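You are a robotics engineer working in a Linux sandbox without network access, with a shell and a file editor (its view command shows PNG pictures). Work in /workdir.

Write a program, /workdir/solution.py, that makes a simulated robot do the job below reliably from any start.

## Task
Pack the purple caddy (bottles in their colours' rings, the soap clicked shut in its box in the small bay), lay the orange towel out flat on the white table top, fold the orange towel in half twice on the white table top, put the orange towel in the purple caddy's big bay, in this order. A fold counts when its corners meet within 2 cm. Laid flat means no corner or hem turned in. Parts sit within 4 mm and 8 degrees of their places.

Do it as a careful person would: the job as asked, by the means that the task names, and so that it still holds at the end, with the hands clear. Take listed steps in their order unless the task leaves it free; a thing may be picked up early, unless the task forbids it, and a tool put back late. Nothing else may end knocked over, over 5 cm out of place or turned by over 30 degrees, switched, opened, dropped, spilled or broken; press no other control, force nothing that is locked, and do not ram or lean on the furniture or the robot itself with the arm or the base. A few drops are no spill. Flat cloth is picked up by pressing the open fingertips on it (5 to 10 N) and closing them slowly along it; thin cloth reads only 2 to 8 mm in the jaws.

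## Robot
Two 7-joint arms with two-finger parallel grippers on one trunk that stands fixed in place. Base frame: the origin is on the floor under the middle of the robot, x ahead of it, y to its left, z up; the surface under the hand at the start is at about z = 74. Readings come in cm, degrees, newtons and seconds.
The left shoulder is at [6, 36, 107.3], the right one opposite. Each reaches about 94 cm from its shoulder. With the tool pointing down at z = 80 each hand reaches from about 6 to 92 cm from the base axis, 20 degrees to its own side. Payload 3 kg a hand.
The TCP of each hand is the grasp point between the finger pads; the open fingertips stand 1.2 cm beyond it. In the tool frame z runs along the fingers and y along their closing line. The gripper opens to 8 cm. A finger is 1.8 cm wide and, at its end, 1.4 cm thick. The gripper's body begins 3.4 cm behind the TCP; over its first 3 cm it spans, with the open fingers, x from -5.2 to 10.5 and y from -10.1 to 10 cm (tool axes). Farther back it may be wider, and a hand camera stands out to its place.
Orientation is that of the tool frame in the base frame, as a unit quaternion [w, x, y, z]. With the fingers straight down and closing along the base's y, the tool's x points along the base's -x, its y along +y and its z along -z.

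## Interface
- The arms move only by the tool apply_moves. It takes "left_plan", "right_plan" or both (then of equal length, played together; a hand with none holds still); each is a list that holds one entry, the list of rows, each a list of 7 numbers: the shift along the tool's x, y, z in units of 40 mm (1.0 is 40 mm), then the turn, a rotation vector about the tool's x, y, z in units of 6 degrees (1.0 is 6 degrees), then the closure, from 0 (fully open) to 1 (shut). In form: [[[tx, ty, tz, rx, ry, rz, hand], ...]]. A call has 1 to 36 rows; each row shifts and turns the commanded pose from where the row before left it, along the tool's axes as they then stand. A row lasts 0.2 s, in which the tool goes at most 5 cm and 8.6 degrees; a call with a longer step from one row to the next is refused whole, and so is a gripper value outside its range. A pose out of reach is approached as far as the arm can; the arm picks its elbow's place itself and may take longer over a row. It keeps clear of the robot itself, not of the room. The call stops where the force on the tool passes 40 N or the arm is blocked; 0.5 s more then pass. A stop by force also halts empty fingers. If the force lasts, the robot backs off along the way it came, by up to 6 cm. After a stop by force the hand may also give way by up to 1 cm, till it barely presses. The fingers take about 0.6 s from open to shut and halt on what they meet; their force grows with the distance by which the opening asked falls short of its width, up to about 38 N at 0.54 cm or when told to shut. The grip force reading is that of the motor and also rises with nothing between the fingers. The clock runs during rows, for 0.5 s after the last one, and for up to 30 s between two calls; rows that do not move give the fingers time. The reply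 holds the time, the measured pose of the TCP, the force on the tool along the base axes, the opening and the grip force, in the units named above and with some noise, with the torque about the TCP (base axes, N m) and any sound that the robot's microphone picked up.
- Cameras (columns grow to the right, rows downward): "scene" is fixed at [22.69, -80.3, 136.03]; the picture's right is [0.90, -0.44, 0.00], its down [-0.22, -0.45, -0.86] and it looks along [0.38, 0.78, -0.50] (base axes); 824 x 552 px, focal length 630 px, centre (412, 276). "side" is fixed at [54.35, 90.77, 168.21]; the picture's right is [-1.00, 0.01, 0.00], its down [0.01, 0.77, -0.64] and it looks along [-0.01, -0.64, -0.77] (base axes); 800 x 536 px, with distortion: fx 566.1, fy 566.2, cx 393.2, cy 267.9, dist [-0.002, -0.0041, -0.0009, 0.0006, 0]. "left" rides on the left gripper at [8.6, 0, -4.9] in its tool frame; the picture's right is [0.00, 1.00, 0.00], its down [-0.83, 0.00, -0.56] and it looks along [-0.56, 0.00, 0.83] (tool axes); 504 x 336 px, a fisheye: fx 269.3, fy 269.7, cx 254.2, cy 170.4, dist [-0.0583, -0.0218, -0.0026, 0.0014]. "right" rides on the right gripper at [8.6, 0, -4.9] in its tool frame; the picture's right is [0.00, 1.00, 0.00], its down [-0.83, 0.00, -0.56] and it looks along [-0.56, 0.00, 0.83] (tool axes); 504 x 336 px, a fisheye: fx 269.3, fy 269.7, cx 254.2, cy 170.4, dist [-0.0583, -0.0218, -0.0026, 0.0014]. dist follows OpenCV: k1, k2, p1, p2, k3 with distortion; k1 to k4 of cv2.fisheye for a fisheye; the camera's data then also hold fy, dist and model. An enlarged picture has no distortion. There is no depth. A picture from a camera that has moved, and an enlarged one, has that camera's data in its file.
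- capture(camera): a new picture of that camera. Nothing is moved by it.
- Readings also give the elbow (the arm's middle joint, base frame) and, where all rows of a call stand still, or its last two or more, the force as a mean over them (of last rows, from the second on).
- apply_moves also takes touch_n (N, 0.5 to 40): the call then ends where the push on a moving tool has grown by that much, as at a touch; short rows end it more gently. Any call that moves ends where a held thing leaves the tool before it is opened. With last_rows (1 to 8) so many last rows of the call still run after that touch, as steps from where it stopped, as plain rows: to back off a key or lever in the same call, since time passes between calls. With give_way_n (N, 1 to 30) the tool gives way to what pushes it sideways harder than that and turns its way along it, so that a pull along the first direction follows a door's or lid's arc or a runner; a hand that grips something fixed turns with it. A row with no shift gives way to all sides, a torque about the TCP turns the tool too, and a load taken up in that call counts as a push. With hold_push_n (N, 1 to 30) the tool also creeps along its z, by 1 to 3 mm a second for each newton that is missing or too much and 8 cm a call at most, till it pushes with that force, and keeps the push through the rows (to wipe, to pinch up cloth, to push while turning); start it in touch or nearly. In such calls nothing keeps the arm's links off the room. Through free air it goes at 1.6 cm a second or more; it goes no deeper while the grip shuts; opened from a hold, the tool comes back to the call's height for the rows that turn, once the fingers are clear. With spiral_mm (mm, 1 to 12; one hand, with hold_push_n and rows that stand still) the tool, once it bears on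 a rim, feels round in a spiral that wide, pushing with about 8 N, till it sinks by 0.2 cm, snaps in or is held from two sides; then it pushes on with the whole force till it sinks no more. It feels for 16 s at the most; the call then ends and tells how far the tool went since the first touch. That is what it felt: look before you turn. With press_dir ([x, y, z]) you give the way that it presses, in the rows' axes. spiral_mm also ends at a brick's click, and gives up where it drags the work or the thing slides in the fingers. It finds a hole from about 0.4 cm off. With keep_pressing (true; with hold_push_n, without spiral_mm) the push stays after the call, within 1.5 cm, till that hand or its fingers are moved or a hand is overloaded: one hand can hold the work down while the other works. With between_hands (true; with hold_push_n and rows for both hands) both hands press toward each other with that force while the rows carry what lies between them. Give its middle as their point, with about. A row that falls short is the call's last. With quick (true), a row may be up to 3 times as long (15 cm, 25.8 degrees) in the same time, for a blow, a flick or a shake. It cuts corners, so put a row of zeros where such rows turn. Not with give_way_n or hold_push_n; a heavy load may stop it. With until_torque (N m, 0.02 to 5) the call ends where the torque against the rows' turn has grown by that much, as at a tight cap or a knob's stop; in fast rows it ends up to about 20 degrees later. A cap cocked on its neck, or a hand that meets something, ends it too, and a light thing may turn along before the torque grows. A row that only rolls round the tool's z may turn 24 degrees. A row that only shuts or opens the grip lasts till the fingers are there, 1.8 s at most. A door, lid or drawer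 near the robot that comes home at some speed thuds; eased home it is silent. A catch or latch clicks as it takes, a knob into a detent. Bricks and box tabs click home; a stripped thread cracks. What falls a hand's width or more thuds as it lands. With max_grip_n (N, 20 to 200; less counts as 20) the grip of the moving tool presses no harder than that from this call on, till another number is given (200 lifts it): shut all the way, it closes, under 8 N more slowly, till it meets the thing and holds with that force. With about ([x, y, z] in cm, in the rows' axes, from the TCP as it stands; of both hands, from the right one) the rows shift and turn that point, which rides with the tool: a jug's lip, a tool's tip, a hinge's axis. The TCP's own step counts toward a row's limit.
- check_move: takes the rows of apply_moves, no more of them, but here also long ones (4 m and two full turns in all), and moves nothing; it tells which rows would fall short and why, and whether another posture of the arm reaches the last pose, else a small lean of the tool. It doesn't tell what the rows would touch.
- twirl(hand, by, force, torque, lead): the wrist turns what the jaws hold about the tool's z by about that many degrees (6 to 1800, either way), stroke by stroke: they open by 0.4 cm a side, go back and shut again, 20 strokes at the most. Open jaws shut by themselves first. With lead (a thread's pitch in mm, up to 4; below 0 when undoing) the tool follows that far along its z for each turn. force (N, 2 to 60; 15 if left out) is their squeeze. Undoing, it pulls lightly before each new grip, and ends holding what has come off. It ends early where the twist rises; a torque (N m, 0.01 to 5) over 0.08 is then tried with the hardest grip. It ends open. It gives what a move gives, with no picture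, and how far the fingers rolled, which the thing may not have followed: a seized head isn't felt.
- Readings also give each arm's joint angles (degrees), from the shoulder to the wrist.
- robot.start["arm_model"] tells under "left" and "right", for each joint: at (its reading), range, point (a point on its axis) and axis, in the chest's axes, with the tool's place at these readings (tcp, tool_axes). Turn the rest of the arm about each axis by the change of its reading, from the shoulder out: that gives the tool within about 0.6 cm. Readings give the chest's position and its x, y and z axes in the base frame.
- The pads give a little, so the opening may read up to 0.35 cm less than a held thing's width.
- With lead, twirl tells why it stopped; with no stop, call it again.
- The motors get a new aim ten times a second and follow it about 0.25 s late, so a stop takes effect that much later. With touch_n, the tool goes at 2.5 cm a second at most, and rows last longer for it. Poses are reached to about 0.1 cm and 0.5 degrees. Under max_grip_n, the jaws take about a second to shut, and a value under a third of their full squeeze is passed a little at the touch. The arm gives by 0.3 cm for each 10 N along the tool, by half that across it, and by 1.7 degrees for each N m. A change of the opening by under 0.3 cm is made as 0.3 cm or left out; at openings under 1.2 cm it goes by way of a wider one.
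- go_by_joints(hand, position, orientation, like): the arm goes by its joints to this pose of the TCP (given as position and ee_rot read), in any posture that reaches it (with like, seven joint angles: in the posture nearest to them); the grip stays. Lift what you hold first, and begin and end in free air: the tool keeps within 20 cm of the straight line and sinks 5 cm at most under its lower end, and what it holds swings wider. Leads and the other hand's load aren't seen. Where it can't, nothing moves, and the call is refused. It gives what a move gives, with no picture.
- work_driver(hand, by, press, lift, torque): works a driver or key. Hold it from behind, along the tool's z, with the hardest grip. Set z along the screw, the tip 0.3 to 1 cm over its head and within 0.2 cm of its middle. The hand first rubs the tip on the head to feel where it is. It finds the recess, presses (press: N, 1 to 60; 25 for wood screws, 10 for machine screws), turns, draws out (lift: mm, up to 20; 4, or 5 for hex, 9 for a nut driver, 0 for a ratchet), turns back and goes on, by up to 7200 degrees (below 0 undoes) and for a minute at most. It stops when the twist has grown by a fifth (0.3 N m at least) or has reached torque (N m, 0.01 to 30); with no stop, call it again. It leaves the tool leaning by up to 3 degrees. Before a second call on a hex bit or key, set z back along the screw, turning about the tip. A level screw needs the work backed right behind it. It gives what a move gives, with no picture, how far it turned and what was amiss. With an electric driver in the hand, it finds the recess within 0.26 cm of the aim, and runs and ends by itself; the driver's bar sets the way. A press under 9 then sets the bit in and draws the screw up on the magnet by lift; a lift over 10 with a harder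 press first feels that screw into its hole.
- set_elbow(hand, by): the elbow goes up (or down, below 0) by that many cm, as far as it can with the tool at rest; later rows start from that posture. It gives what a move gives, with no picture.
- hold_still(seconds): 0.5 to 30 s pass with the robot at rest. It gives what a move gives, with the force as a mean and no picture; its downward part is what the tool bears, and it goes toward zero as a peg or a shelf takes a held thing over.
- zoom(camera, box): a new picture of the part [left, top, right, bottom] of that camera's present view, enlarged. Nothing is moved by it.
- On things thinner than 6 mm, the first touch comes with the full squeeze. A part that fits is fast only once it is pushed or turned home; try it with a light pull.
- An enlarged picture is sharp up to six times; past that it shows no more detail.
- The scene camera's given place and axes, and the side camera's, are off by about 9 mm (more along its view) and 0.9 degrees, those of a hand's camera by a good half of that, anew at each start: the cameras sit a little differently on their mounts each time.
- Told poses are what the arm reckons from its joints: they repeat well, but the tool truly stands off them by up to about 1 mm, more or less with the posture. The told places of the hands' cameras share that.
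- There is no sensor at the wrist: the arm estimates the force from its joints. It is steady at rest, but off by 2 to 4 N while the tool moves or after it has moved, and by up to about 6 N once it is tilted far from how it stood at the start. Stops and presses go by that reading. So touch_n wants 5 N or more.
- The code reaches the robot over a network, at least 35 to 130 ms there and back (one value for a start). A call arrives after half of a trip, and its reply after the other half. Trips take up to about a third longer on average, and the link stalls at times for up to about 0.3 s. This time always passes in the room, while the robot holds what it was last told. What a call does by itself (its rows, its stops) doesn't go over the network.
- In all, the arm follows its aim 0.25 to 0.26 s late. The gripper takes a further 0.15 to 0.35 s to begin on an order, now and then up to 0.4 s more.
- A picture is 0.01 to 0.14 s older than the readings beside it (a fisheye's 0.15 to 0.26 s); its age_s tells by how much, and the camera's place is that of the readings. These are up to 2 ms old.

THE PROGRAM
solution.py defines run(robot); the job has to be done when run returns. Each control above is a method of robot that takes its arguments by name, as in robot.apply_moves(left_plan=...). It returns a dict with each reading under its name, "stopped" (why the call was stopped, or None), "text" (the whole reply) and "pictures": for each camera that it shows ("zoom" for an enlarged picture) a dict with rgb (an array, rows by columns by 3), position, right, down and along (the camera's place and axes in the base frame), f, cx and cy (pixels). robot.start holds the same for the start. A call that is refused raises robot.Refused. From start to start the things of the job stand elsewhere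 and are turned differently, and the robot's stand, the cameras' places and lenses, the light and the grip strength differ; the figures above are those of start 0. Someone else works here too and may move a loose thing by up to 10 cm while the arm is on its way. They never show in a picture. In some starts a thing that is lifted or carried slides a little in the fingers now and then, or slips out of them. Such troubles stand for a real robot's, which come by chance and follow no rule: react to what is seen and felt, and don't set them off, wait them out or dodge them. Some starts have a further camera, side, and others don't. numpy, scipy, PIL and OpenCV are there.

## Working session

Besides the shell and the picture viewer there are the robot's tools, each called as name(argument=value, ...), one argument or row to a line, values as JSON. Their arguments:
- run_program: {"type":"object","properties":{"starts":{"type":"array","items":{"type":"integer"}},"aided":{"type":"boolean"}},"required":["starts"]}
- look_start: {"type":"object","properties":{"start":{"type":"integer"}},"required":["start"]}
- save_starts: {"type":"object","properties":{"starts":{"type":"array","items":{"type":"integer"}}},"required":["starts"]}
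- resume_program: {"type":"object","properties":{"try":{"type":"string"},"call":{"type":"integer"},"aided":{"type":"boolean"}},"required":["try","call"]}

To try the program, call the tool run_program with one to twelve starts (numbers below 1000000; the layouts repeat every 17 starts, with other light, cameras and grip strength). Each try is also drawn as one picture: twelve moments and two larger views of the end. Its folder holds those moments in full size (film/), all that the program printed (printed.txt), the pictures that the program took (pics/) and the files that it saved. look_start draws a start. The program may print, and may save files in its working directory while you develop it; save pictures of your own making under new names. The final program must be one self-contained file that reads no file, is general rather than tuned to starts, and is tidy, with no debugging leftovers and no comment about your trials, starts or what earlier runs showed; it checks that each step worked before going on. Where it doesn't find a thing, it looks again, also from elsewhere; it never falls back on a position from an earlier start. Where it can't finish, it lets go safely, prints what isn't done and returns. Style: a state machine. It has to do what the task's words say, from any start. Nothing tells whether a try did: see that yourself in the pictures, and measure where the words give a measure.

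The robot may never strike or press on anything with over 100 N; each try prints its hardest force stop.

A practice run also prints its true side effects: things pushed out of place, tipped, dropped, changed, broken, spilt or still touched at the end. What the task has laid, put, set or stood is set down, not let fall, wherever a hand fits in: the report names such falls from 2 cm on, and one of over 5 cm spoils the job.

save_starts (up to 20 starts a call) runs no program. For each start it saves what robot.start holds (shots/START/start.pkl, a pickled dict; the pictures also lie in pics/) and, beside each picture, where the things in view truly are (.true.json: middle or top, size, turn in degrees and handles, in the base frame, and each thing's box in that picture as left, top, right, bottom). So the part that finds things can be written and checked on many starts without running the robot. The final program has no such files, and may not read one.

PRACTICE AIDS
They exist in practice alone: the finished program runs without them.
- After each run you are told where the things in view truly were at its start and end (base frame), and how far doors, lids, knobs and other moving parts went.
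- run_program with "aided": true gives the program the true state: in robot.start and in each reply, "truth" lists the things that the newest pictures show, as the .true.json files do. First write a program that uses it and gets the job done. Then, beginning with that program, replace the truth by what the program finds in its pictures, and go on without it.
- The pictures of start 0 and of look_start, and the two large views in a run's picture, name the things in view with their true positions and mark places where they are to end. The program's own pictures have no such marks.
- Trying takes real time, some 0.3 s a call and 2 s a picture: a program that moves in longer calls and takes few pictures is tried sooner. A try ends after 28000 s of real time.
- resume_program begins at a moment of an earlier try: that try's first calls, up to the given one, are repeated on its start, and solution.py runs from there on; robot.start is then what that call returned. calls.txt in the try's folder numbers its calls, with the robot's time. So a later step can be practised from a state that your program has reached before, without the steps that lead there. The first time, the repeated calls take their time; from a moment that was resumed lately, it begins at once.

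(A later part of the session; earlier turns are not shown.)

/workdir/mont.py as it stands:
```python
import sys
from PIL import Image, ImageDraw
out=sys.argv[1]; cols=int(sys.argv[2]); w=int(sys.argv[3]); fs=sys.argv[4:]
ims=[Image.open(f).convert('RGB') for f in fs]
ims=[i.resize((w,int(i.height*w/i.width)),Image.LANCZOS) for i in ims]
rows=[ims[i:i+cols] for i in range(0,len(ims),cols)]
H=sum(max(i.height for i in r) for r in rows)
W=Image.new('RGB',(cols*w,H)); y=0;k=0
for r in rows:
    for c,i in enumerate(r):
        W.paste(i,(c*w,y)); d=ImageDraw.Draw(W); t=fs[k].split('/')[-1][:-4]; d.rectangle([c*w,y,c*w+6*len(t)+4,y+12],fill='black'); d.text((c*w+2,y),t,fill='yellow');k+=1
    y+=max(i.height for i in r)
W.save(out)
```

```bash
cd /workdir; cat dev/packing.py dev/survey.py
```

```text
# ------------------------------------------------------------------ packing

# The lid fits too closely to be set straight down. It goes on corner first and draws the box into line as it levels.
# Each stage: where that corner is, along, across and above its seat, and how much higher the next corners are.
LID_CORNER = np.array([4.1, 2.5, 0.0])
LID_STAGES = ((0.3, 0.3, 1.3, 1.0), (0.3, 0.3, 0.0, 1.0), (0.3, 0.3, 0.0, 1.0), (0.05, 0.05, 0.0, 0.95), (0.0, 0.0, 0.05, 0.6),
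              (-0.4, 0.0, 0.05, 0.55), (-0.4, -0.4, 0.05, 0.55), (-0.6, -0.4, 0.05, 0.45), (-0.6, -0.7, 0.05, 0.4),
              (-0.8, -0.7, 0.05, 0.3), (-0.8, -0.95, 0.05, 0.2), (-0.9, -1.05, 0.1, 0.0))


class Packing:
    """The steps that fill the caddy."""

    def __init__(self, rig, world, hands):
        self.rig, self.world, self.hands = rig, world, hands
        self.lid_turn = 0.0           # which corner of the lid goes first

    def plan_for(self, thing):
        world = self.world
        plan = world.transfer(thing, world.goal(thing))
        if plan is None:
            box_blocked = thing.name in (SOAP.name, LID.name) and world.can_take(thing)
            self.hands.drag(world.loose[BOX.name] if box_blocked else thing)
            raise Setback(f"there was no room to move the {thing.name}")
        return plan

    def fetch(self, name):
        """Gets a loose thing into a hand that can put it in its place, by way of stops on the table where needed.
        Returns that hand and its pose at the place."""
        world, hands = self.world, self.hands
        for _ in range(5):
            plan = hands.take(name, self.plan_for)
            if norm(plan.goal.p - world.goal(plan.goal).p) < 0.1:
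                return plan.hand, plan.put
            hands.lower(plan.hand, plan.put, 6.0)
            world.loose[name] = hands.release(plan.hand)
        raise Setback(f"the {name} does not get nearer to its place")

    def lookouts(self, hand, pose, lead):
        """Poses beside this one from which the load's place shows; first those within reach, over the table and over low ground."""
        world, load = self.world, self.hands.loads[hand]
        ahead, aside = (at(unit(pose.R[:2, k]), 0.0) for k in (0, 1))
        shifts = [-lead * ahead] + [side * (load.thing.size[1] + 2.0) * aside - 0.5 * lead * ahead for side in (-1, 1)]
        obstacles = world.obstacles()

        def drawbacks(hover):
            inside = min((hover.p[:2] - world.low).min(), (world.high - hover.p[:2]).min())
            return (reach_margin(hand, hover.raised(5.0)) < 0.5, inside < 4.5,
                    max(obstacles.ground(load.at(hover).hull, 1.5).max(), TABLE_Z + 5.0))
        return sorted((pose.moved(shift) for shift in shifts), key=drawbacks)

    def sight_place(self, hand, pose, lead, find):
        """Hovers beside the load's place and has `find` note where that is now; returns the pose there."""
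        hands, load = self.hands, self.hands.loads[hand]
        for choice, margin in ((0, 1.8), (1, 1.8), (0, 6.0)):
            hands.carry(hand, self.lookouts(hand, pose, lead)[choice], margin)
            before = self.world.goal(load.thing)
            if find(self.rig.look(hand), load.at(self.rig.pose(hand))):
                goal = self.world.goal(load.thing)
                pose = load.pose_for(goal, pose)
                if norm(goal.p - before.p) < 1.0:
                    return pose
        raise Setback(f"the place for the {load.thing.name} is not where it was")

    def find_ring(self, view, bottle):
        world = self.world
        top = world.goal(bottle).p + UP * RING_HEIGHT
        found, shown = ring_at(view, bottle.colour, top, 1.0)
        log('   ring', found - top, shown)  # DBG
        if shown > 0.4:
            world.caddy = world.caddy.nudged(np.r_[found - top, np.zeros(3)])
            report(self.rig, world.caddy, 'by ring')  # DBG
        return shown > 0.4

    def find_box(self, view, load=None):
        found = self.world.follow(view, BOX.name, 12.0, load)
        report(self.rig, found, 'as target')  # DBG
        return found is not None

    def insert(self, hand, pose, lift=0.0):
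        """Lowers the load into its place and lets go of it there."""
        name = self.hands.loads[hand].thing.name
        high = self.hands.lower(hand, pose)
        log('   stays high by', high)  # DBG
        if high > 1.4:
            raise Setback(f"the {name} does not go into its place")
        self.rig.go({hand: self.rig.aim[hand].raised(lift)})
        self.world.loose[name] = self.hands.release(hand)

    def confirm(self, thing, view, tolerance):
        if self.world.off_place(thing, [view]) > tolerance:
            raise Setback(f"the {thing.name} is not in its place")

    def arrived(self, name):
        thing = self.world.loose[name]
        return thing.R[2, 2] > 0.99 and norm(thing.p - self.world.goal(thing).p) < 0.7

    def bottle(self, bottle):
        world = self.world
        if not self.arrived(bottle.name):
            hand, pose = self.fetch(bottle.name)
            self.insert(hand, self.sight_place(hand, pose, 4.8, self.find_ring))
            self.confirm(bottle, self.rig.look(hand), 1.3)
        del world.loose[bottle.name]
        world.packed[bottle.name] = bottle

    def soap(self):
        world = self.world
        if not self.arrived(SOAP.name):
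            hand, pose = self.fetch(SOAP.name)
            self.insert(hand, self.sight_place(hand, pose, 3.0, self.find_box), 0.15)
            view = self.rig.look(hand)
            self.find_box(view)
            self.confirm(SOAP, view, 0.8)
        del world.loose[SOAP.name]
        world.loose[BOX.name] = replace(world.loose[BOX.name], cap=FILLED_BOX.cap)

    def lid(self):
        rig, world, hands = self.rig, self.world, self.hands
        hand, pose = self.fetch(LID.name)
        pose = self.sight_place(hand, pose, 3.0, self.find_box)
        hands.carry(hand, pose)
        self.lid_turn += 180.0
        seat, load = world.goal(LID).nudged(np.r_[np.zeros(5), self.lid_turn]), hands.loads[hand]
        path = []
        for *shift, rise in LID_STAGES:
            R = seat.R @ turn(np.degrees([-rise / 2 / LID_CORNER[1], rise / 2 / LID_CORNER[0], 0.0]))
            path.append(load.pose_for(replace(seat, p=seat.place(LID_CORNER + shift) - R @ LID_CORNER, R=R), pose))
        rig.go({hand: path[0]})
        rig.settle(hand, path[0])
        rig.sounds = ""
        stopped = rig.move({hand: path[1:]}, 0.17, touch_n=16.0) or not rig.move({hand: rig.aim[hand].raised(-0.9)}, 0.2, touch_n=6.0)
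        high = rig.pose(hand).p[2] - pose.p[2]
        st(rig, f'hooked, high {high:.2f}', [hand])  # DBG
        hands.check_grip(hand, LID.size[1], LID.name)
        if stopped or abs(high) > 0.22:
            raise Setback("the lid does not go down on the box")
        lid = hands.release(hand)
        world.loose[BOX.name] = SHUT_BOX.standing(at(lid.p, TABLE_Z), lid.yaw)

    def click(self):
        """Presses on the lid till it is heard to snap."""
        rig, world, hands = self.rig, self.world, self.hands
        for force in (26.0, 35.0):
            box = world.loose[BOX.name]
            hand, top = hands.poke(box)
            if world.follow(rig.look(hand), BOX.name, 12.0) is None or norm(world.loose[BOX.name].p - box.p) > 1.0:
                raise Setback("the soap box is not where it was")
            rig.opening[hand] = 1.0
            rig.go({hand: [top.raised(4.0), top.raised(1.2)]}, 2.0)
            rig.move({hand: top.raised(-1.9)}, 0.2, touch_n=force)
            st(rig, 'pressed', [hand])  # DBG
            rig.go({hand: top.raised(6.0)})
            rig.opening[hand] = FULL_OPENING
            if "snap" in rig.sounds or "click" in rig.sounds:
                return
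        raise Setback("the lid was not heard to click")

    def box(self):
        self.insert(*self.fetch(BOX.name))
        box = self.world.loose[BOX.name]
        self.world.loose[BOX.name] = replace(BOX_IN_BAY, p=box.p, R=box.R)

    def check(self, views, tolerance):
        """Tells whether the soap box sits in its bay, and notes as loose a bottle that is not in its ring."""
        world = self.world
        for bottle in BOTTLES:
            if world.off_place(bottle, views, 2) > 0.0:
                world.loose[bottle.name] = world.goal(world.packed.pop(bottle.name))
                raise Setback(f"the {bottle.name} is not in its ring")
        off = world.off_place(BOX_IN_BAY, views)
        log('   true box', true_of(self.rig, BOX.name) and true_of(self.rig, BOX.name)['centre'], 'goal', world.goal(BOX).p)  # DBG
        if off > 1.5:
            raise Setback("the soap box is not in its bay")
        if off < tolerance:
            del world.loose[BOX.name]
            world.packed[BOX.name] = BOX_IN_BAY
        return off < tolerance


# ------------------------------------------------------------- looking round

class Survey:
    """Finds the table and what is on it with the cameras on the hands."""

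    def __init__(self, rig, world, hands):
        self.rig, self.world, self.hands = rig, world, hands

    def overview(self, hand, x, y):
        self.hands.travel(hand, Pose(np.array([x, y, 112.0]), 0.0, np.array([-12.0, 0.0])))
        return self.rig.look(hand)

    def sweep(self, hand, y):
        return [self.overview(hand, x, y) for x in (43.0, 63.0)]

    def find_caddy(self, views):
        """Notes the caddy, the way round that it stands and which ring is where."""
        world, best = self.world, 0.3
        for caddy, _ in candidates(views, [CADDY], world.low, world.high)[:2]:
            for flip in (0.0, 180.0):
                caddy = caddy.nudged(np.r_[np.zeros(5), flip])
                for places in (RING_PLACES, RING_PLACES[::-1]):
                    rings = {bottle.colour: place for bottle, place in zip(BOTTLES, places)}
                    shown = np.mean([max(ring_at(view, colour, caddy.place(place + UP * RING_HEIGHT), 2.0)[1]
                                         for view in views) for colour, place in rings.items()])
                    log('  caddy', caddy.p, caddy.yaw, 'rings', shown)  # DBG
                    if shown > best:
                        best, world.caddy, world.rings = shown, caddy, rings
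        return world.caddy is not None

    def find_loose(self, views, makes):
        """Notes where these things stand; returns those that the views do not show."""
        world = self.world
        for make in makes:
            world.loose.pop(make.name, None)
        for colour in {make.colour for make in makes}:
            wanted = [make for make in makes if make.colour == colour]
            found = candidates(views, wanted, world.low, world.high, world.lookalikes(wanted[0]))[:len(wanted)]
            if len(found) == len(wanted):
                found.sort(key=lambda entry: -unevenness(entry[1], entry[0]))
                log('  found', colour, [(thing.p, thing.yaw, unevenness(view, thing)) for thing, view in found])  # DBG
                for make, (thing, _) in zip(wanted, found):
                    world.loose[make.name] = make.standing(thing.p, thing.yaw)
        return [make for make in makes if make.name not in world.loose]

    def find_towel(self, views):
        """Notes the room that the towel takes up."""
        charts = [Chart(view, self.world.low, self.world.high, 0.4, UP * (TABLE_Z + 1.5)) for view in views]
        patches = [(chart, part) for chart in charts for part in chart.parts(chart.mask("orange"), 5.0, 60.0)[:1]]
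        whole = [(chart, part) for chart, part in patches if not (chart.grown(part, 1.0) & ~chart.seen).any()]
        if patches:
            border = np.vstack([chart.border(part) for chart, part in (whole[:1] or patches)])
            core = (border + border.mean(axis=0)) / 2
            self.world.towel = [np.array([at(xy, TABLE_Z + z) for xy in ring]) for ring, z in ((border, 4.5), (core, 9.5))]

    def circle(self, hand, middle):
        """Views of a place from three sides."""
        self.hands.take_turn(hand)
        spoke, views = middle[:2] - SHOULDER[hand][:2], []
        middle = SHOULDER[hand][:2] + unit(spoke) * np.clip(norm(spoke), 42.0, 66.0)
        for yaw, shift, z in ((75.0, -7.0, 96.0), (-85.0, 2.0, 102.0), (-170.0, -3.0, 95.0)):
            xy = np.minimum(middle + [0.0, shift], [np.inf, self.world.high[1] - 12.0])
            self.hands.travel(hand, Pose(at(xy, z), heading(spoke) + SIDE[hand] * yaw))
            views.append(self.rig.look(hand))
        return views

    def calibrate(self, hand, views, middle):
        """Views the place from several sides to learn how the camera sits on the hand; returns the things refitted."""
        world = self.world
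        views += self.circle(hand, middle)
        things = [world.caddy] + list(world.loose.values())
        sightings = {thing: [outline for view in views for outline in outlines(view, thing, 3.0, world.lookalikes(thing))[:1]]
                     for thing in things}
        self.rig.mounts[hand], things, misfit = calibrated({thing: seen for thing, seen in sightings.items() if seen})
        for view in views:
            view.remount(self.rig.mounts[hand])
        log('mount', hand, self.rig.mounts[hand], 'misfit', misfit, [len(s) for s in sightings.values()])  # DBG
        if misfit > 0.08:
            raise Setback(f"the views of the {hand} camera do not agree")
        return {thing.name: thing for thing in things}

    def first_look(self):
        rig, world = self.rig, self.world
        lanes = {"left": rig.aim["left"].p[1] - 8.0, "right": rig.aim["right"].p[1] - 15.0}
        views = {hand: self.sweep(hand, lanes[hand]) for hand in HANDS}
        for shift in (-20.0, -40.0, None):
            if self.find_caddy(views["right"] + views["left"]):
                break
            if shift is None:
                raise Setback("the caddy is not to be seen")
            views["right"] += self.sweep("right", max(lanes["right"] + shift, -65.0))
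        world.low, world.high = table_round(views["left"] + views["right"], world.caddy)
        makes = BOTTLES + [SOAP, BOX, LID]
        if self.find_loose(views["left"] + views["right"], makes):
            self.search(makes)
        self.find_towel(views["right"] + views["left"])
        world.caddy = self.calibrate("right", views["right"], world.caddy.place([-10.0, 0.0, 0.0]))[CADDY.name]
        middle = np.mean([thing.p for thing in world.loose.values()], axis=0)
        found = self.calibrate("left", views["left"], middle)
        world.loose.update({name: thing for name, thing in found.items() if name in world.loose})
        world.low, world.high = table_round(views["left"] + views["right"], world.caddy)
        log('table', world.low - world.caddy.p[:2], world.high - world.caddy.p[:2], world.rings)  # DBG

    def search(self, makes):
        """Looks over the table, lane by lane, till all these things are found."""
        world, views = self.world, []
        for hand, y in (("left", world.high[1] - 20.0), ("right", world.caddy.p[1] + 22.0),
                        ("left", world.high[1] - 32.0), ("right", world.caddy.p[1])):
            self.hands.take_turn(hand)
            views += self.sweep(hand, y)
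            missing = self.find_loose(views, makes)
            if not missing:
                return
        raise Setback("not to be seen: " + ", ".join(make.name for make in missing))

    def both_lanes(self):
        """Views of the whole table."""
        views = []
        lanes = {"left": self.world.high[1] - 22.0, "right": self.world.caddy.p[1] + 14.0}
        for hand in sorted(HANDS, key=self.hands.parked):
            self.hands.take_turn(hand)
            views += self.sweep(hand, lanes[hand])
        return views

    def refit(self, thing, views, reach, hiders=()):
        """The thing where these views agree that it stands, within reach of its last place; None if they don't."""
        hiders = self.world.lookalikes(thing) + list(hiders)
        seen = [outline for view in views for outline in outlines(view, thing, reach, hiders)[:1]]
        found, misfit = fitted(thing, seen) if len(seen) > 1 else (None, np.inf)
        log('   refit', thing.name, len(seen), misfit, found and found.p - thing.p)  # DBG
        return found if misfit < 0.1 + norm(thing.size) / 600.0 else None

    def stray(self, thing, views):
        """Looks for a thing that has left its place and may have fallen over."""
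        world, hiders = self.world, self.world.lookalikes(thing)
        patches = []
        for view in views:
            chart = Chart(view, world.low, world.high, 0.3, UP * (TABLE_Z + 2.0))
            for other in hiders:
                chart.seen &= ~chart.inside(chart.cast(other.hull))
            patches += [(part.sum(), chart.xy[part].mean(axis=0)) for part in chart.parts(chart.mask(thing.colour), 3.0, 6.0)[:3]]
        tried = []
        for _, centre in sorted(patches, key=lambda patch: -patch[0]):
            if len(tried) < 3 and all(norm(centre - other) > 6.0 for other in tried):
                tried.append(centre)
                hand = min(HANDS, key=lambda h: abs(norm(centre - SHOULDER[h][:2]) - 45.0))
                found = fitted_however_it_lies(thing, centre, self.circle(hand, centre), hiders)
                if found is not None:
                    return found
        raise Setback(f"the {thing.name} is not to be seen on the table")

    def inspect_caddy(self):
        """Views of the caddy's small bays."""
        return self.circle("right", self.world.caddy.place([-12.0, 0.0, 0.0]))

    def review(self):
        """Looks the table over again and notes where everything has come to lie."""
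        world, views = self.world, self.both_lanes()
        caddy = self.refit(world.caddy, views, 12.0)
        if caddy is None and self.find_caddy(views):
            caddy = self.refit(world.caddy, views, 3.0)
        if caddy is not None and norm(caddy.p - world.caddy.p) + abs(wrap(caddy.yaw - world.caddy.yaw)) / 3.0 > 0.6:
            world.caddy = caddy
        self.find_towel(views)
        strays = []
        for name in sorted(world.loose, key=lambda name: name != BOX.name):
            thing = world.loose[name]
            in_place = name != LID.name and world.off_place(thing, views) < 1.0
            found = world.goal(thing) if in_place else self.refit(thing.on_table(), views, 6.0)
            world.loose[name] = found or thing
            strays += [thing] * (found is None)
        for thing in strays:
            world.loose[thing.name] = self.stray(thing, views)
```

```bash
cd /workdir; cat dev/world.py | sed -n 1,131p; grep -n "STATE\|SETBACK\|shown\|stays\|ring" runs/060_start57/log.txt | cut -c1-220 | head -90
```

```text
# --------------------------------------------------------------- the table

HANDY = np.array([48.0, 0.0, TABLE_Z])       # both hands reach this part of the table with ease


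class World:
    """Where the table and the things on it were last seen."""

    def __init__(self):
        self.low, self.high = np.array([15.0, -90.0]), np.array([115.0, 90.0])
        self.caddy = None
        self.rings = {}               # colour: place in the caddy
        self.loose = {}               # name: thing that is not in its place yet
        self.packed = {}              # name: thing that is in the caddy
        self.towel = []               # clouds of points round the towel

    def goal(self, thing):
        """The thing as it is to stand in the end."""
        if thing.round:
            return thing.standing(self.caddy.place(self.rings[thing.colour]), 0.0)
        if thing.name == BOX.name:
            return thing.standing(self.caddy.place(SMALL_BAY), self.caddy.yaw + 90.0)
        box = self.loose[BOX.name]
        return thing.standing(box.place(UP * (SOAP_SEAT if thing.name == SOAP.name else LID_SEAT)), box.yaw)

    def things(self, *but):
        every = list(self.loose.values()) + [self.goal(thing) for thing in self.packed.values()]
        return [thing for thing in every if thing.name not in but]

    def lookalikes(self, thing):
        """What else has this thing's colour and is not right under or over it."""
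        rings = [Thing("ring", colour, RING, p=self.caddy.place(place)) for colour, place in self.rings.items()]
        return [other for other in self.things(thing.name) + rings
                if other.colour == thing.colour and norm((other.centre - thing.centre)[:2]) > 2.0]

    def obstacles(self, *but):
        clouds = [self.caddy.place(part) for part in CADDY_PARTS]
        for thing in self.things(*but):
            clouds += [thing.points] if thing.cap is None else [thing.points, thing.place(thing.cap)]
        return Obstacles(clouds + self.towel, self.high[1])

    def grid(self, cell):
        """Places all over the table, and how far each is from its edge."""
        x, y = (np.arange(low + cell, high - cell, cell) for low, high in zip(self.low, self.high))
        places = lattice(x, y).reshape(len(x), len(y), 2)
        return places, np.minimum(places - self.low, self.high - places).min(axis=2)

    def free_spots(self, thing, near):
        """Places on the table with room round them, those close to `near` first."""
        places, inside = self.grid(3.0)
        spots = places[inside > 7.0]
        gaps = self.obstacles(thing.name).beside(spots).min(axis=1).clip(max=10.0)
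        cost = np.linalg.norm(spots - near[:2], axis=1) - 3.0 * gaps
        return [at(spots[k], TABLE_Z) for k in np.argsort(cost) if gaps[k] > thing.size[0] / 2 + 2.0]

    def low_way(self, hand, thing, start, end):
        """A way for a carried thing that keeps off the table's edge and goes round what it would have to pass over."""
        places, inside = self.grid(2.0)
        ground = self.obstacles().ground(places.reshape(-1, 2), thing.size[0] / 2 + 2.5).reshape(inside.shape)
        spokes = places - SHOULDER[hand][:2]
        radius, across = np.linalg.norm(spokes, axis=2), -SIDE[hand] * np.degrees(np.arctan2(spokes[..., 1], spokes[..., 0]))
        strain = np.maximum.reduce([radius - 74.0, 29.0 - radius, across - 64.0, 0.0 * radius])
        return cheapest_way(places, 0.8 * (ground - TABLE_Z) + 0.3 * (8.0 - inside).clip(0.0) + 3.0 * strain, start, end)

    def transfer(self, thing, goal):
        """The next step toward the goal: all the way, or to a stop from where a hand can go on. None if there is none."""
        if not thing.upright:
            return self.righting(thing)
        into_box = thing.name in (SOAP.name, LID.name)
        round_thing, round_goal = self.obstacles(thing.name), self.obstacles(thing.name, BOX.name * into_box)
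        direct = best_transfer(thing, goal, round_thing, round_goal, PITCHES[:5])
        if direct is not None and direct.score > 0.5:
            return direct
        options = [] if direct is None else [(direct.score + 1.0, direct)]
        for spot in self.free_spots(thing, HANDY)[:24:2]:
            for yaw in (0.0,) if thing.round else (0.0, 90.0, 45.0, 135.0):
                stop = thing.standing(spot, yaw)
                second = best_transfer(stop, goal, round_thing, round_goal, PITCHES[:3])
                first = second and best_transfer(thing, stop, round_thing, round_thing)
                if first and norm(spot - thing.p) + abs(wrap(yaw - thing.yaw, 180.0)) * (not thing.round) > 5.0:
                    options.append((min(first.score, second.score) + 0.1 * (first.score + second.score), first))
            if options and max(score for score, _ in options) > 3.0:
                break
        return max(options, key=lambda option: option[0])[1] if options else None

    def can_take(self, thing):
        obstacles = self.obstacles(thing.name)
        return any(best_hold(hand, thing, pitch, PLAY_TO_TAKE, obstacles)[0] > 0.0
                   for hand in HANDS for pitch in (0.0, -20.0, 20.0))

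    def righting(self, thing):
        """The step that stands a fallen thing up, or that first lays a bottle where there is room for that."""
        obstacles = self.obstacles(thing.name)
        spots = self.free_spots(thing, (thing.centre + 2.0 * HANDY) / 3.0)[:120:4]
        stops = [(thing.standing(spot, thing.yaw), RIGHTING_PITCHES) for spot in spots]
        if thing.round:
            stops += [(thing.lying(spot + UP * thing.size[0] / 2, yaw), (-90.0, 90.0))
                      for spot in spots[:6] for yaw in (180.0, 90.0, -90.0)]
        ways = (best_transfer(thing, stop, obstacles, obstacles, pitches) for stop, pitches in stops)
        return next((way for way in ways if way is not None and way.score > 0.5), None)

    def follow(self, view, name, reach, load=None):
        """Looks for a loose thing within reach of its last place and notes the new one; None if it is not seen."""
        thing = self.loose[name]
        hiders = self.lookalikes(thing) + ([load] if load else [])
        allowed = 0.27 if thing.p[2] > TABLE_Z + 0.3 else 0.17          # its colour shines on the walls of a bay
        for span in sorted({2.0, reach}):
            for outline in outlines(view, thing, span, hiders)[:2]:
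                found, misfit = fitted(thing, [outline])
                if norm(found.p - thing.p) > 1.0 or misfit > 0.08:
                    found, misfit = min((found, misfit), fitted_any_way_round(found, [outline]), key=lambda fit: fit[1])
                log('   follow', name, 'whole', outline.whole, 'misfit', misfit, 'moved', found.p - thing.p)  # DBG
                if misfit < allowed and outline.whole > (0.3 if norm(found.p - thing.p) < 1.0 else 0.9):
                    self.loose[name] = found
                    return found
        return None

    def off_place(self, thing, views, witnesses=1):
        """How far the thing is from its goal, where so many views have to show it. A ring leaves no play."""
        goal = self.goal(thing)
        log('   shown', thing.name, [shown_share(view, goal) for view in views])  # DBG
        if sum(shown_share(view, goal) > 0.72 for view in views) < witnesses:
            return np.inf
        if thing.round:
            return 0.0
        seen = [outline for view in views for outline in outlines(view, goal, 2.0, self.lookalikes(goal))[:1]]
        found, misfit = fitted(goal, seen) if seen else (goal, np.inf)
        log('   placed', thing.name, [len(o.normals) for o in seen], misfit, found.p - goal.p, wrap(found.yaw - goal.yaw))  # DBG
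        return np.inf if misfit > 0.25 or abs(wrap(found.yaw - goal.yaw, 180.0)) > 6.0 else norm(found.p - goal.p)
1:[   0] STATE LOOK_ROUND 0.0
2:[  17]   caddy [66.82, -29.64, 74.0] -0.43 rings 0.22
3:[  17]   caddy [66.82, -29.64, 74.0] -0.43 rings 0.92
4:[  17]   caddy [66.82, -29.64, 74.0] 179.57 rings 0.0
5:[  17]   caddy [66.82, -29.64, 74.0] 179.57 rings 0.0
13:[  65] STATE PACK_BOTTLE 76.7
19:[  78] SETBACK Setback('the left hand did not get to [ 52.2 -10.6  86.2]: stopped in row 4 (left hand): the held thing left the tool; the commanded pose is now the measured one') 95.0 l [51.54, 36.62, 86.47] F[-1.4, -
20:[  78] STATE REVIEW_TABLE 95.0
22:[ 101]    shown soap box [0.0, 0.0, 0.0, 0.0]
25:[ 101]    shown soap [0.0, 0.0, 0.0, 0.0]
27:[ 101]    shown green bottle [0.0, 0.0, 0.43, 0.21]
29:[ 101]    shown red bottle [0.0, 0.0, 0.13, 0.32]
32:[ 126] STATE PACK_BOTTLE 157.8
45:[ 178] SETBACK Setback('the left hand did not get to [52.2 13.4 86.3]: stopped in row 7 (left hand): the held thing left the tool; the commanded pose is now the measured one') 205.2 l [52.01, 30.97, 86.32] F[-1.5, -0.
46:[ 178] STATE REVIEW_TABLE 205.2
48:[ 205]    shown soap box [0.0, 0.0, 0.0, 0.0]
51:[ 205]    shown soap [0.0, 0.0, 0.0, 0.0]
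53:[ 205]    shown green bottle [0.0, 0.0, 0.42, 0.22]
55:[ 205]    shown red bottle [0.0, 0.0, 0.1, 0.29]
57:[ 205] STATE PACK_BOTTLE 233.4
69:[ 259]    ring [0.1, -0.0, 0.0] 0.95
70:[ 259]    error caddy by ring [-0.19, -0.06, 0.0] yaw 0.13 true tilt 0 at [68.0, -30.0, 76.9]
73:[ 267]    stays high by -0.05
74:[ 271]    shown red bottle [0.95]
75:[ 271] STATE PACK_BOTTLE 306.7
81:[ 298]    ring [0.4, 0.4, 0.0] 0.97
82:[ 298]    error caddy by ring [0.21, 0.34, 0.0] yaw 0.13 true tilt 0 at [68.0, -30.0, 76.9]
85:[ 305]    stays high by 0.14
86:[ 309]    shown green bottle [0.94]
87:[ 309] STATE PACK_SOAP 351.6
97:[ 328]    stays high by 0.46
100:[ 332]    shown soap [0.92]
102:[ 332] STATE PUT_LID_ON 381.4
112:[ 360] STATE CLICK_LID 414.1
115:[ 367] STATE PACK_BOX 421.7
122:[ 397]    stays high by 0.03
123:[ 401] STATE CHECK_CADDY 450.6
124:[ 433]    shown red bottle [0.69, 0.0, 0.94]
125:[ 433] SETBACK Setback('the red bottle is not in its ring') 483.5 l [18.43, 70.22, 110.02] F[0.5, 0.5, -0.9] w7.99 J[-44, -38, -23, 147, -15, 69, -27] r [56.2, -32.69, 94.96] F[1.1, 1.3, -0.2] w7.99 J[11, 2, -7, 135,
126:[ 433] STATE REVIEW_TABLE 483.5
128:[ 455]    shown soap box [0.97, 1.0, 0.98, 0.0]
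130:[ 455]    shown red bottle [0.72, 0.84, 0.0, 0.0]
131:[ 455] STATE PACK_BOTTLE 512.4
132:[ 455] STATE PACK_BOX 512.4
139:[ 472]    stays high by 0.04
140:[ 475] STATE CHECK_CADDY 535.9
141:[ 494]    shown red bottle [0.67, 0.0, 0.91]
142:[ 494] SETBACK Setback('the red bottle is not in its ring') 562.8 l [18.02, 70.12, 110.19] F[-0.1, -0.4, -0.4] w7.99 J[-52, -36, -16, 147, -10, 68, -32] r [56.15, -32.53, 94.97] F[-0.2, 1.7, 0.8] w7.99 J[-7, 2, 11, 1
143:[ 494] STATE REVIEW_TABLE 562.8
145:[ 519]    shown soap box [0.97, 1.0, 0.98, 0.0]
147:[ 519]    shown red bottle [0.72, 0.83, 0.0, 0.0]
148:[ 519] STATE PACK_BOTTLE 591.4
149:[ 519] STATE PACK_BOX 591.4
156:[ 538]    stays high by 0.06
157:[ 542] STATE CHECK_CADDY 616.5
158:[ 563]    shown red bottle [0.68, 0.0, 0.92]
159:[ 563] SETBACK Setback('the red bottle is not in its ring') 643.8 l [18.2, 70.19, 110.27] F[-0.8, 0.0, 0.6] w7.99 J[-64, -35, -6, 147, -4, 68, -37] r [56.12, -32.51, 94.94] F[-1.1, 1.7, -0.1] w7.99 J[-25, 3, 29, 136,
160:[ 563] STATE REVIEW_TABLE 643.8
162:[ 588]    shown soap box [0.97, 1.0, 0.99, 0.0]
164:[ 588]    shown red bottle [0.7, 0.85, 0.0, 0.0]
165:[ 588] STATE PACK_BOTTLE 673.2
166:[ 588] STATE PACK_BOX 673.2
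173:[ 608]    stays high by -0.06
174:[ 612] STATE CHECK_CADDY 697.8
175:[ 638]    shown red bottle [0.68, 0.0, 0.93]
176:[ 638] SETBACK Setback('the red bottle is not in its ring') 730.8 l [18.37, 70.26, 110.31] F[-0.7, 0.2, 0.1] w7.99 J[-160, 89, 127, 140, -60, 112, 16] r [56.21, -32.68, 94.98] F[0.8, 2.0, 1.2] w7.99 J[11, 2, -7, 135,
177:[ 638] STATE REVIEW_TABLE 730.8
179:[ 670]    shown soap box [1.0, 1.0, 0.97, 0.0]
181:[ 671]    shown red bottle [0.72, 0.83, 0.0, 0.0]
182:[ 671] STATE PACK_BOTTLE 767.8
183:[ 671] STATE PACK_BOX 767.8
190:[ 690]    stays high by 0.08
191:[ 693] STATE CHECK_CADDY 793.4
192:[ 713]    shown red bottle [0.69, 0.0, 0.92]
193:[ 713] SETBACK Setback('the red bottle is not in its ring') 820.4 l [18.16, 70.15, 109.91] F[-1.0, 0.6, -0.9] w7.99 J[-32, -42, -33, 146, -23, 72, -20] r [56.22, -32.71, 94.78] F[-1.2, 1.3, 1.9] w7.99 J[-8, 3, 11, 13
194:[ 713] STATE REVIEW_TABLE 820.4
196:[ 734]    shown soap box [0.97, 1.0, 0.97, 0.0]
198:[ 734]    shown red bottle [0.69, 0.83, 0.0, 0.0]
199:[ 734] STATE PACK_BOTTLE 849.0
200:[ 734] STATE PACK_BOX 849.0
207:[ 757]    stays high by 0.1
208:[ 759] STATE CHECK_CADDY 873.9
209:[ 777]    shown red bottle [0.66, 0.0, 0.92]
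210:[ 777] SETBACK Setback('the red bottle is not in its ring') 901.0 l [17.95, 70.16, 109.63] F[-0.1, 0.3, 0.0] w7.99 J[-38, -40, -29, 147, -19, 70, -24] r [56.02, -32.62, 94.56] F[-0.7, 1.9, 1.2] w7.99 J[-26, 3, 30, 13
211:[ 777] STATE REVIEW_TABLE 901.0
213:[ 797]    shown soap box [0.96, 1.0, 0.98, 0.0]
215:[ 798]    shown red bottle [0.71, 0.87, 0.0, 0.0]
216:[ 798] STATE PACK_BOTTLE 929.8
217:[ 798] STATE PACK_BOX 929.8
224:[ 814]    stays high by 0.01
```

```bash
cd /workdir; grep -n "def shown_share" -A16 dev/things.py; ls runs/060_start57/pics | head -100 | tr '\n' ' '; grep -n "shown red\|shown green" runs/060_start*/log.txt | grep -E "\[[0-9.]+, [0-9.]+, [0-9.]+\]$" | cut -c1-120 | grep -v start57
```

```text
127:def shown_share(view, thing):
128-    """How much of the place where the thing's upper part should show has its colour."""
129-    upper = thing.points[thing.body[:, 2] > 0.8 * thing.size[2]]
130-    if not view.project(upper.mean(axis=0))[1]:
131-        return 0.0
132-    chart = Chart.facing(view, thing.centre, norm(thing.size))
133-    face = chart.inside(chart.cast(upper)) & chart.seen
134-    if thing.round:
135-        face &= ~chart.inside(chart.cast(thing.place(thing.cap)))
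136-    return float(chart.mask(thing.colour, 0.0)[face].sum() / max(face.sum(), 1))
137-
138-
139-def robust_fit(misfit, start):
140-    rough = least_squares(misfit, start, loss="soft_l1", f_scale=0.15, max_nfev=15)
141-    return least_squares(misfit, rough.x, loss="cauchy", f_scale=0.1, max_nfev=10)
142-
143-
000_left.json 000_left.png 000_right.json 000_right.png 000_scene.json 000_scene.png 000_side.json 000_side.png 003_left.json 003_left.png 007_left.json 007_left.png 011_right.json 011_right.png 014_right.json 014_right.png 021_right.json 021_right.png 025_right.json 025_right.png 029_right.json 029_right.png 037_left.json 037_left.png 041_left.json 041_left.png 045_left.json 045_left.png 049_left.json 049_left.png 063_left.json 063_left.png 066_left.json 066_left.png 074_right.json 074_right.png 077_right.json 077_right.png 085_left.json 085_left.png 091_left.json 091_left.png 095_left.json 095_left.png 100_left.json 100_left.png 115_left.json 115_left.png 128_left.json 128_left.png 131_left.json 131_left.png 138_right.json 138_right.png 141_right.json 141_right.png 148_left.json 148_left.png 168_right.json 168_right.png 175_right.json 175_right.png 185_right.json 185_right.png 192_left.json 192_left.png 202_left.json 202_left.png 211_left.json 211_left.png 215_left.json 215_left.png 223_left.json 223_left.png 233_left.json 233_left.png 236_left.json 236_left.png 245_left.json 245_left.png 255_left.json 255_left.png 262_left.json 262_left.png 281_right.json 281_right.png 287_right.json 287_right.png 290_right.json 290_right.png 293_right.json 293_right.png 297_right.json 297_right.png 303_left.json 303_left.png 306_left.json 306_left.png 309_left.json 309_left.png runs/060_start51/log.txt:74:[ 262]    shown red bottle [0.87, 0.95, 0.98]
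runs/060_start51/log.txt:75:[ 262]    shown green bottle [0.82, 0.96, 0.99]
runs/060_start52/log.txt:88:[ 333]    shown red bottle [0.99, 0.0, 0.95]
runs/060_start52/log.txt:89:[ 334]    shown green bottle [0.96, 0.96, 0.96]
runs/060_start53/log.txt:115:[ 444]    shown red bottle [0.94, 0.0, 0.9]
runs/060_start53/log.txt:116:[ 444]    shown green bottle [0.97, 0.97, 0.96]
runs/060_start54/log.txt:98:[ 389]    shown red bottle [0.98, 0.0, 0.97]
runs/060_start54/log.txt:99:[ 389]    shown green bottle [1.0, 0.99, 1.0]
runs/060_start55/log.txt:74:[ 266]    shown red bottle [0.97, 0.0, 0.95]
runs/060_start55/log.txt:75:[ 267]    shown green bottle [0.91, 0.99, 0.95]
runs/060_start56/log.txt:96:[ 323]    shown red bottle [0.98, 0.0, 0.97]
runs/060_start56/log.txt:97:[ 323]    shown green bottle [0.99, 0.97, 0.98]
runs/060_start56/log.txt:110:[ 368]    shown red bottle [0.98, 0.0, 0.97]
runs/060_start56/log.txt:111:[ 368]    shown green bottle [0.99, 0.98, 0.99]
runs/060_start58/log.txt:74:[ 308]    shown red bottle [0.8, 0.9, 0.98]
runs/060_start58/log.txt:75:[ 308]    shown green bottle [0.77, 0.93, 0.95]
runs/060_start59/log.txt:80:[ 321]    shown red bottle [0.94, 0.0, 0.95]
runs/060_start59/log.txt:81:[ 321]    shown green bottle [0.95, 0.95, 0.98]
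runs/060_start60/log.txt:74:[ 250]    shown red bottle [0.81, 0.8, 0.94]
runs/060_start60/log.txt:75:[ 250]    shown green bottle [0.91, 0.87, 0.98]
runs/060_start61/log.txt:92:[ 388]    shown red bottle [0.97, 0.0, 0.99]
runs/060_start61/log.txt:93:[ 388]    shown green bottle [0.99, 1.0, 0.95]
runs/060_start62/log.txt:94:[ 375]    shown red bottle [0.99, 0.87, 0.95]
runs/060_start62/log.txt:95:[ 376]    shown green bottle [1.0, 0.95, 0.99]
```

```bash
cd /workdir; python3 mont.py /tmp/m.png 3 1500 runs/060_start57/pics/{290,293,297}_right.png runs/060_start57/pics/{281,287}_right.png runs/060_start57/pics/303_left.png; sed -n 1,60p dev/things.py; cat dev/view.py | sed -n 1,148p
```

```text
# ------------------------------------------------------------ rigid things

def solid(*slices):
    """Points round a body given as rounded rectangles: height, from x, to x, half width, corner radius."""
    arcs = direction(np.arange(7.5, 360.0, 15.0)).T
    return np.concatenate([np.column_stack([np.where(arcs[:, 0] > 0, x1 - r, x0 + r) + r * arcs[:, 0],
                                            np.sign(arcs[:, 1]) * (half - r) + r * arcs[:, 1],
                                            np.full(len(arcs), z)]) for z, x0, x1, half, r in slices])


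def even(*slices):
    """A solid whose slices lie evenly round its axis: height, half length, half width, corner radius."""
    return solid(*[(z, -length, length, width, r) for z, length, width, r in slices])


def turned(*slices):
    """A round solid: height, radius."""
    return even(*[(z, r, r, r) for z, r in slices])


@dataclass(frozen=True, eq=False)
class Thing:
    """A rigid thing and how it lies. Its origin is the middle of its foot, its x runs along it."""
    name: str
    colour: str
    body: np.ndarray                 # points round the part that has this colour
    hold: float = 0.0                # the TCP's height over the foot when it is gripped
    cap: np.ndarray = None           # points round a part of another colour
    gap: float = 0.7                 # how far apart the patches of its colour may lie
    p: np.ndarray = field(default_factory=lambda: UP * TABLE_Z)
    R: np.ndarray = field(default_factory=lambda: np.eye(3))

    def place(self, points):
        return np.asarray(points, float) @ self.R.T + self.p

    @property
    def points(self):
        return self.place(self.body)

    @property
    def hull(self):
        return self.points if self.cap is None else self.place(np.vstack([self.body, self.cap]))

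    @property
    def size(self):
        return np.append(np.ptp(self.body[:, :2], axis=0), self.body[:, 2].max())

    @property
    def centre(self):
        return self.place(UP * self.size[2] / 2)

    @property
    def yaw(self):
        return heading(self.R[:, 0])

    @property
    def round(self):
        return abs(self.size[0] - self.size[1]) < 0.1


# ---------------------------------------------------------------- pictures

# colour: middle hue, spread of hue, least saturation
COLOURS = {"orange": (27, 11, 0.36), "pink": (333, 23, 0.17), "yellow": (52, 13, 0.22),
           "purple": (257, 25, 0.17), "green": (170, 22, 0.25), "red": (3, 12, 0.38)}


class View:
    """One picture with its camera. `mount` corrects the camera's told place and axes;
    `opening` is that of the fingers which stand in a hand's picture."""

    def __init__(self, picture, mount=np.zeros(6), opening=None):
        self.opening = opening
        self.focal = np.array([picture["f"], picture.get("fy", picture["f"])], float)
        self.centre = np.array([picture["cx"], picture["cy"]], float)
        self.fisheye = np.array(picture["dist"][:4]) if picture.get("model") == "fisheye" else None
        axes = np.array([picture["right"], picture["down"], picture["along"]], float).T
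        self.told = np.array(picture["position"], float), Rotation.from_matrix(axes).as_matrix()
        self.remount(mount)
        smooth = cv2.GaussianBlur(picture["rgb"].astype(np.float32), (0, 0), 0.7)
        self.rgb = smooth / self.tint(picture["rgb"]).astype(np.float32)

    def remount(self, mount):
        self.p = self.told[0] + self.told[1] @ mount[:3]
        self.R = self.told[1] @ turn(mount[3:])

    @staticmethod
    def tint(rgb):
        """The colour cast of the picture's bright greys, which are mostly the table."""
        pixels = cv2.blur(rgb, (5, 5))[::3, ::3].reshape(-1, 3).astype(float)
        top = pixels.max(axis=1)
        grey = pixels[(np.ptp(pixels, axis=1) < 0.22 * top) & (top < 250) & (top > 40)]
        if len(grey) < 50:
            return np.ones(3)
        grey = grey[grey.sum(axis=1) >= np.median(grey.sum(axis=1))]
        return np.median(grey / grey.mean(axis=1, keepdims=True), axis=0)

    def local(self, points):
        return (np.asarray(points, float) - self.p) @ self.R

    def project(self, points):
        """The pixels of these points of the room, and which of them are in sight."""
        local = self.local(points)
        slopes = local[..., :2] / np.maximum(local[..., 2:], 1e-3)
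        seen = local[..., 2] > 1.0
        if self.opening is not None:
            between_fingers = (abs(slopes[..., 0]) < (self.opening - 1.2) / 19.0) & (slopes[..., 1] < 0.5)
            seen &= between_fingers | (slopes[..., 1] < 0.28)
        if self.fisheye is not None:
            radius = np.maximum(np.linalg.norm(slopes, axis=-1, keepdims=True), 1e-9)
            angle = np.arctan(radius)
            slopes = slopes / radius * angle * np.polyval(np.r_[self.fisheye[::-1], 1.0], angle ** 2)
            seen &= angle[..., 0] < 1.0
        pixels = slopes * self.focal + self.centre
        return pixels, seen & ((pixels > 1.0) & (pixels < np.array(self.rgb.shape[1::-1]) - 2.0)).all(axis=-1)


class Chart:
    """What one view shows of a plane, laid out as a grid of cells between two corners."""

    def __init__(self, view, low, high, cell=0.2, origin=UP * TABLE_Z, axes=np.eye(3)):
        self.view, self.low, self.cell, self.origin, self.axes = view, np.array(low, float), cell, origin, axes
        x, y = np.meshgrid(np.arange(low[0], high[0], cell), np.arange(low[1], high[1], cell), indexing="ij")
        self.xy = np.stack([x, y], axis=-1)
        pixels, self.seen = view.project(self.points(self.xy))
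        self.seen[[0, -1]] = self.seen[:, [0, -1]] = False
        self.rgb = cv2.remap(view.rgb, pixels.clip(-9.0, 9999.0).astype(np.float32), None, cv2.INTER_LINEAR)
        self.hue, self.saturation, self.brightness = cv2.split(cv2.cvtColor(self.rgb, cv2.COLOR_RGB2HSV))

    @staticmethod
    def facing(view, centre, radius):
        """The chart round a point, square to the line of sight."""
        back = unit(view.p - centre)
        across = unit(np.cross(view.R[:, 1], back))
        cell = max(norm(view.p - centre) / view.focal[0] / 1.3, radius / 250.0)
        return Chart(view, [-radius] * 2, [radius] * 2, cell, centre, np.array([across, np.cross(back, across), back]))

    def points(self, xy):
        return self.origin + xy @ self.axes[:2]

    def cast(self, points):
        """Where these points of the room show on the chart."""
        eye, rays = self.axes @ (self.view.p - self.origin), (points - self.view.p) @ self.axes.T
        return eye[:2] - rays[..., :2] * eye[2] / np.minimum(rays[..., 2:], -0.1)

    def disc(self, radius):
        size = 2 * max(1, int(round(radius / self.cell))) + 1
        return cv2.getStructuringElement(cv2.MORPH_ELLIPSE, (size, size))

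    def grown(self, mask, radius):
        """The mask with its border moved out by that radius, and by one cell at least."""
        distance = cv2.distanceTransform((~mask).astype(np.uint8), cv2.DIST_L2, cv2.DIST_MASK_PRECISE)
        return distance <= max(1.2, radius / self.cell)

    def mask(self, colour, speck=0.2):
        middle, spread, least = COLOURS[colour]
        mask = (abs(wrap(self.hue - middle)) < spread) & (self.saturation > least) & (self.brightness > 15)
        return self.grown(~self.grown(~(mask & self.seen), speck), speck)

    def parts(self, mask, gap, least):
        """The mask's parts of at least that area, largest first; gaps up to that width are bridged."""
        labels, count = ndimage.label(self.grown(mask, gap / 2))
        areas = np.bincount(labels[mask], minlength=count + 1) * self.cell ** 2
        return [mask & (labels == k) for k in np.argsort(-areas) if k and areas[k] >= least]

    def cells(self, xy):
        index = np.round((np.asarray(xy) - self.low) / self.cell).astype(int)
        return tuple(np.moveaxis(index.clip(0, np.array(self.seen.shape) - 1), -1, 0))

    def border(self, mask):
        contours, _ = cv2.findContours(mask.astype(np.uint8), cv2.RETR_EXTERNAL, cv2.CHAIN_APPROX_NONE)
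        return np.concatenate(contours)[:, 0, ::-1] * self.cell + self.low

    def inside(self, xy):
        """The cells within the convex hull of these points of the chart."""
        corners = np.round((xy - self.low) / self.cell).clip(-3e4, 3e4).astype(np.int32)[:, ::-1]
        mask = np.zeros(self.seen.shape, np.uint8)
        return cv2.fillConvexPoly(mask, cv2.convexHull(np.ascontiguousarray(corners)), 1) > 0


BEARINGS = direction(np.arange(0.0, 360.0, 7.5))


class Outline:
    """A patch of a chart as the planes through the camera that touch it, one for each bearing.
    Bearings where the patch is cut off, or where the body `cover` may hide it, are left out."""

    def __init__(self, chart, mask, cover=None):
        self.view = chart.view
        border = chart.border(mask)
        reach = border @ BEARINGS
        cut = chart.grown(~chart.seen, 0.25 + chart.cell)[chart.cells(border)]
        extent = reach.max(axis=0)
        whole = reach[cut].max(axis=0, initial=-np.inf) < extent - 0.3
        self.whole = whole.mean()
        if cover is not None:
            whole &= (chart.cast(cover) @ BEARINGS).max(axis=0) < extent - 0.3
        bearings = BEARINGS.T[whole]
        tips = border[reach.argmax(axis=0)[whole]] + 0.4 * chart.cell * bearings
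        normals = np.cross(chart.points(tips) - self.view.p, bearings @ [[0, 1], [-1, 0]] @ chart.axes[:2])
        self.normals = normals / np.linalg.norm(normals, axis=1, keepdims=True) @ self.view.R
        self.weight = 20.0 / max(20.0, norm(chart.origin - self.view.p))

    def misfit(self, points):
        """By how much the body with these points passes the outline, weighted for distance."""
        return self.weight * (self.view.local(points) @ self.normals.T).max(axis=0)
```

View /tmp/m.png

```text
read_image /tmp/m.png failed: ret.returncode=1, ret.stderr=b'convert: the picture is 4500x2000 pixels; each side may be at most 4096\n'
```

```bash
cd /workdir; python3 mont.py /tmp/m.png 3 500 runs/060_start57/pics/{290,293,297}_right.png runs/060_start57/pics/{281,287}_right.png runs/060_start57/pics/303_left.png
```

```text
(no output)
```

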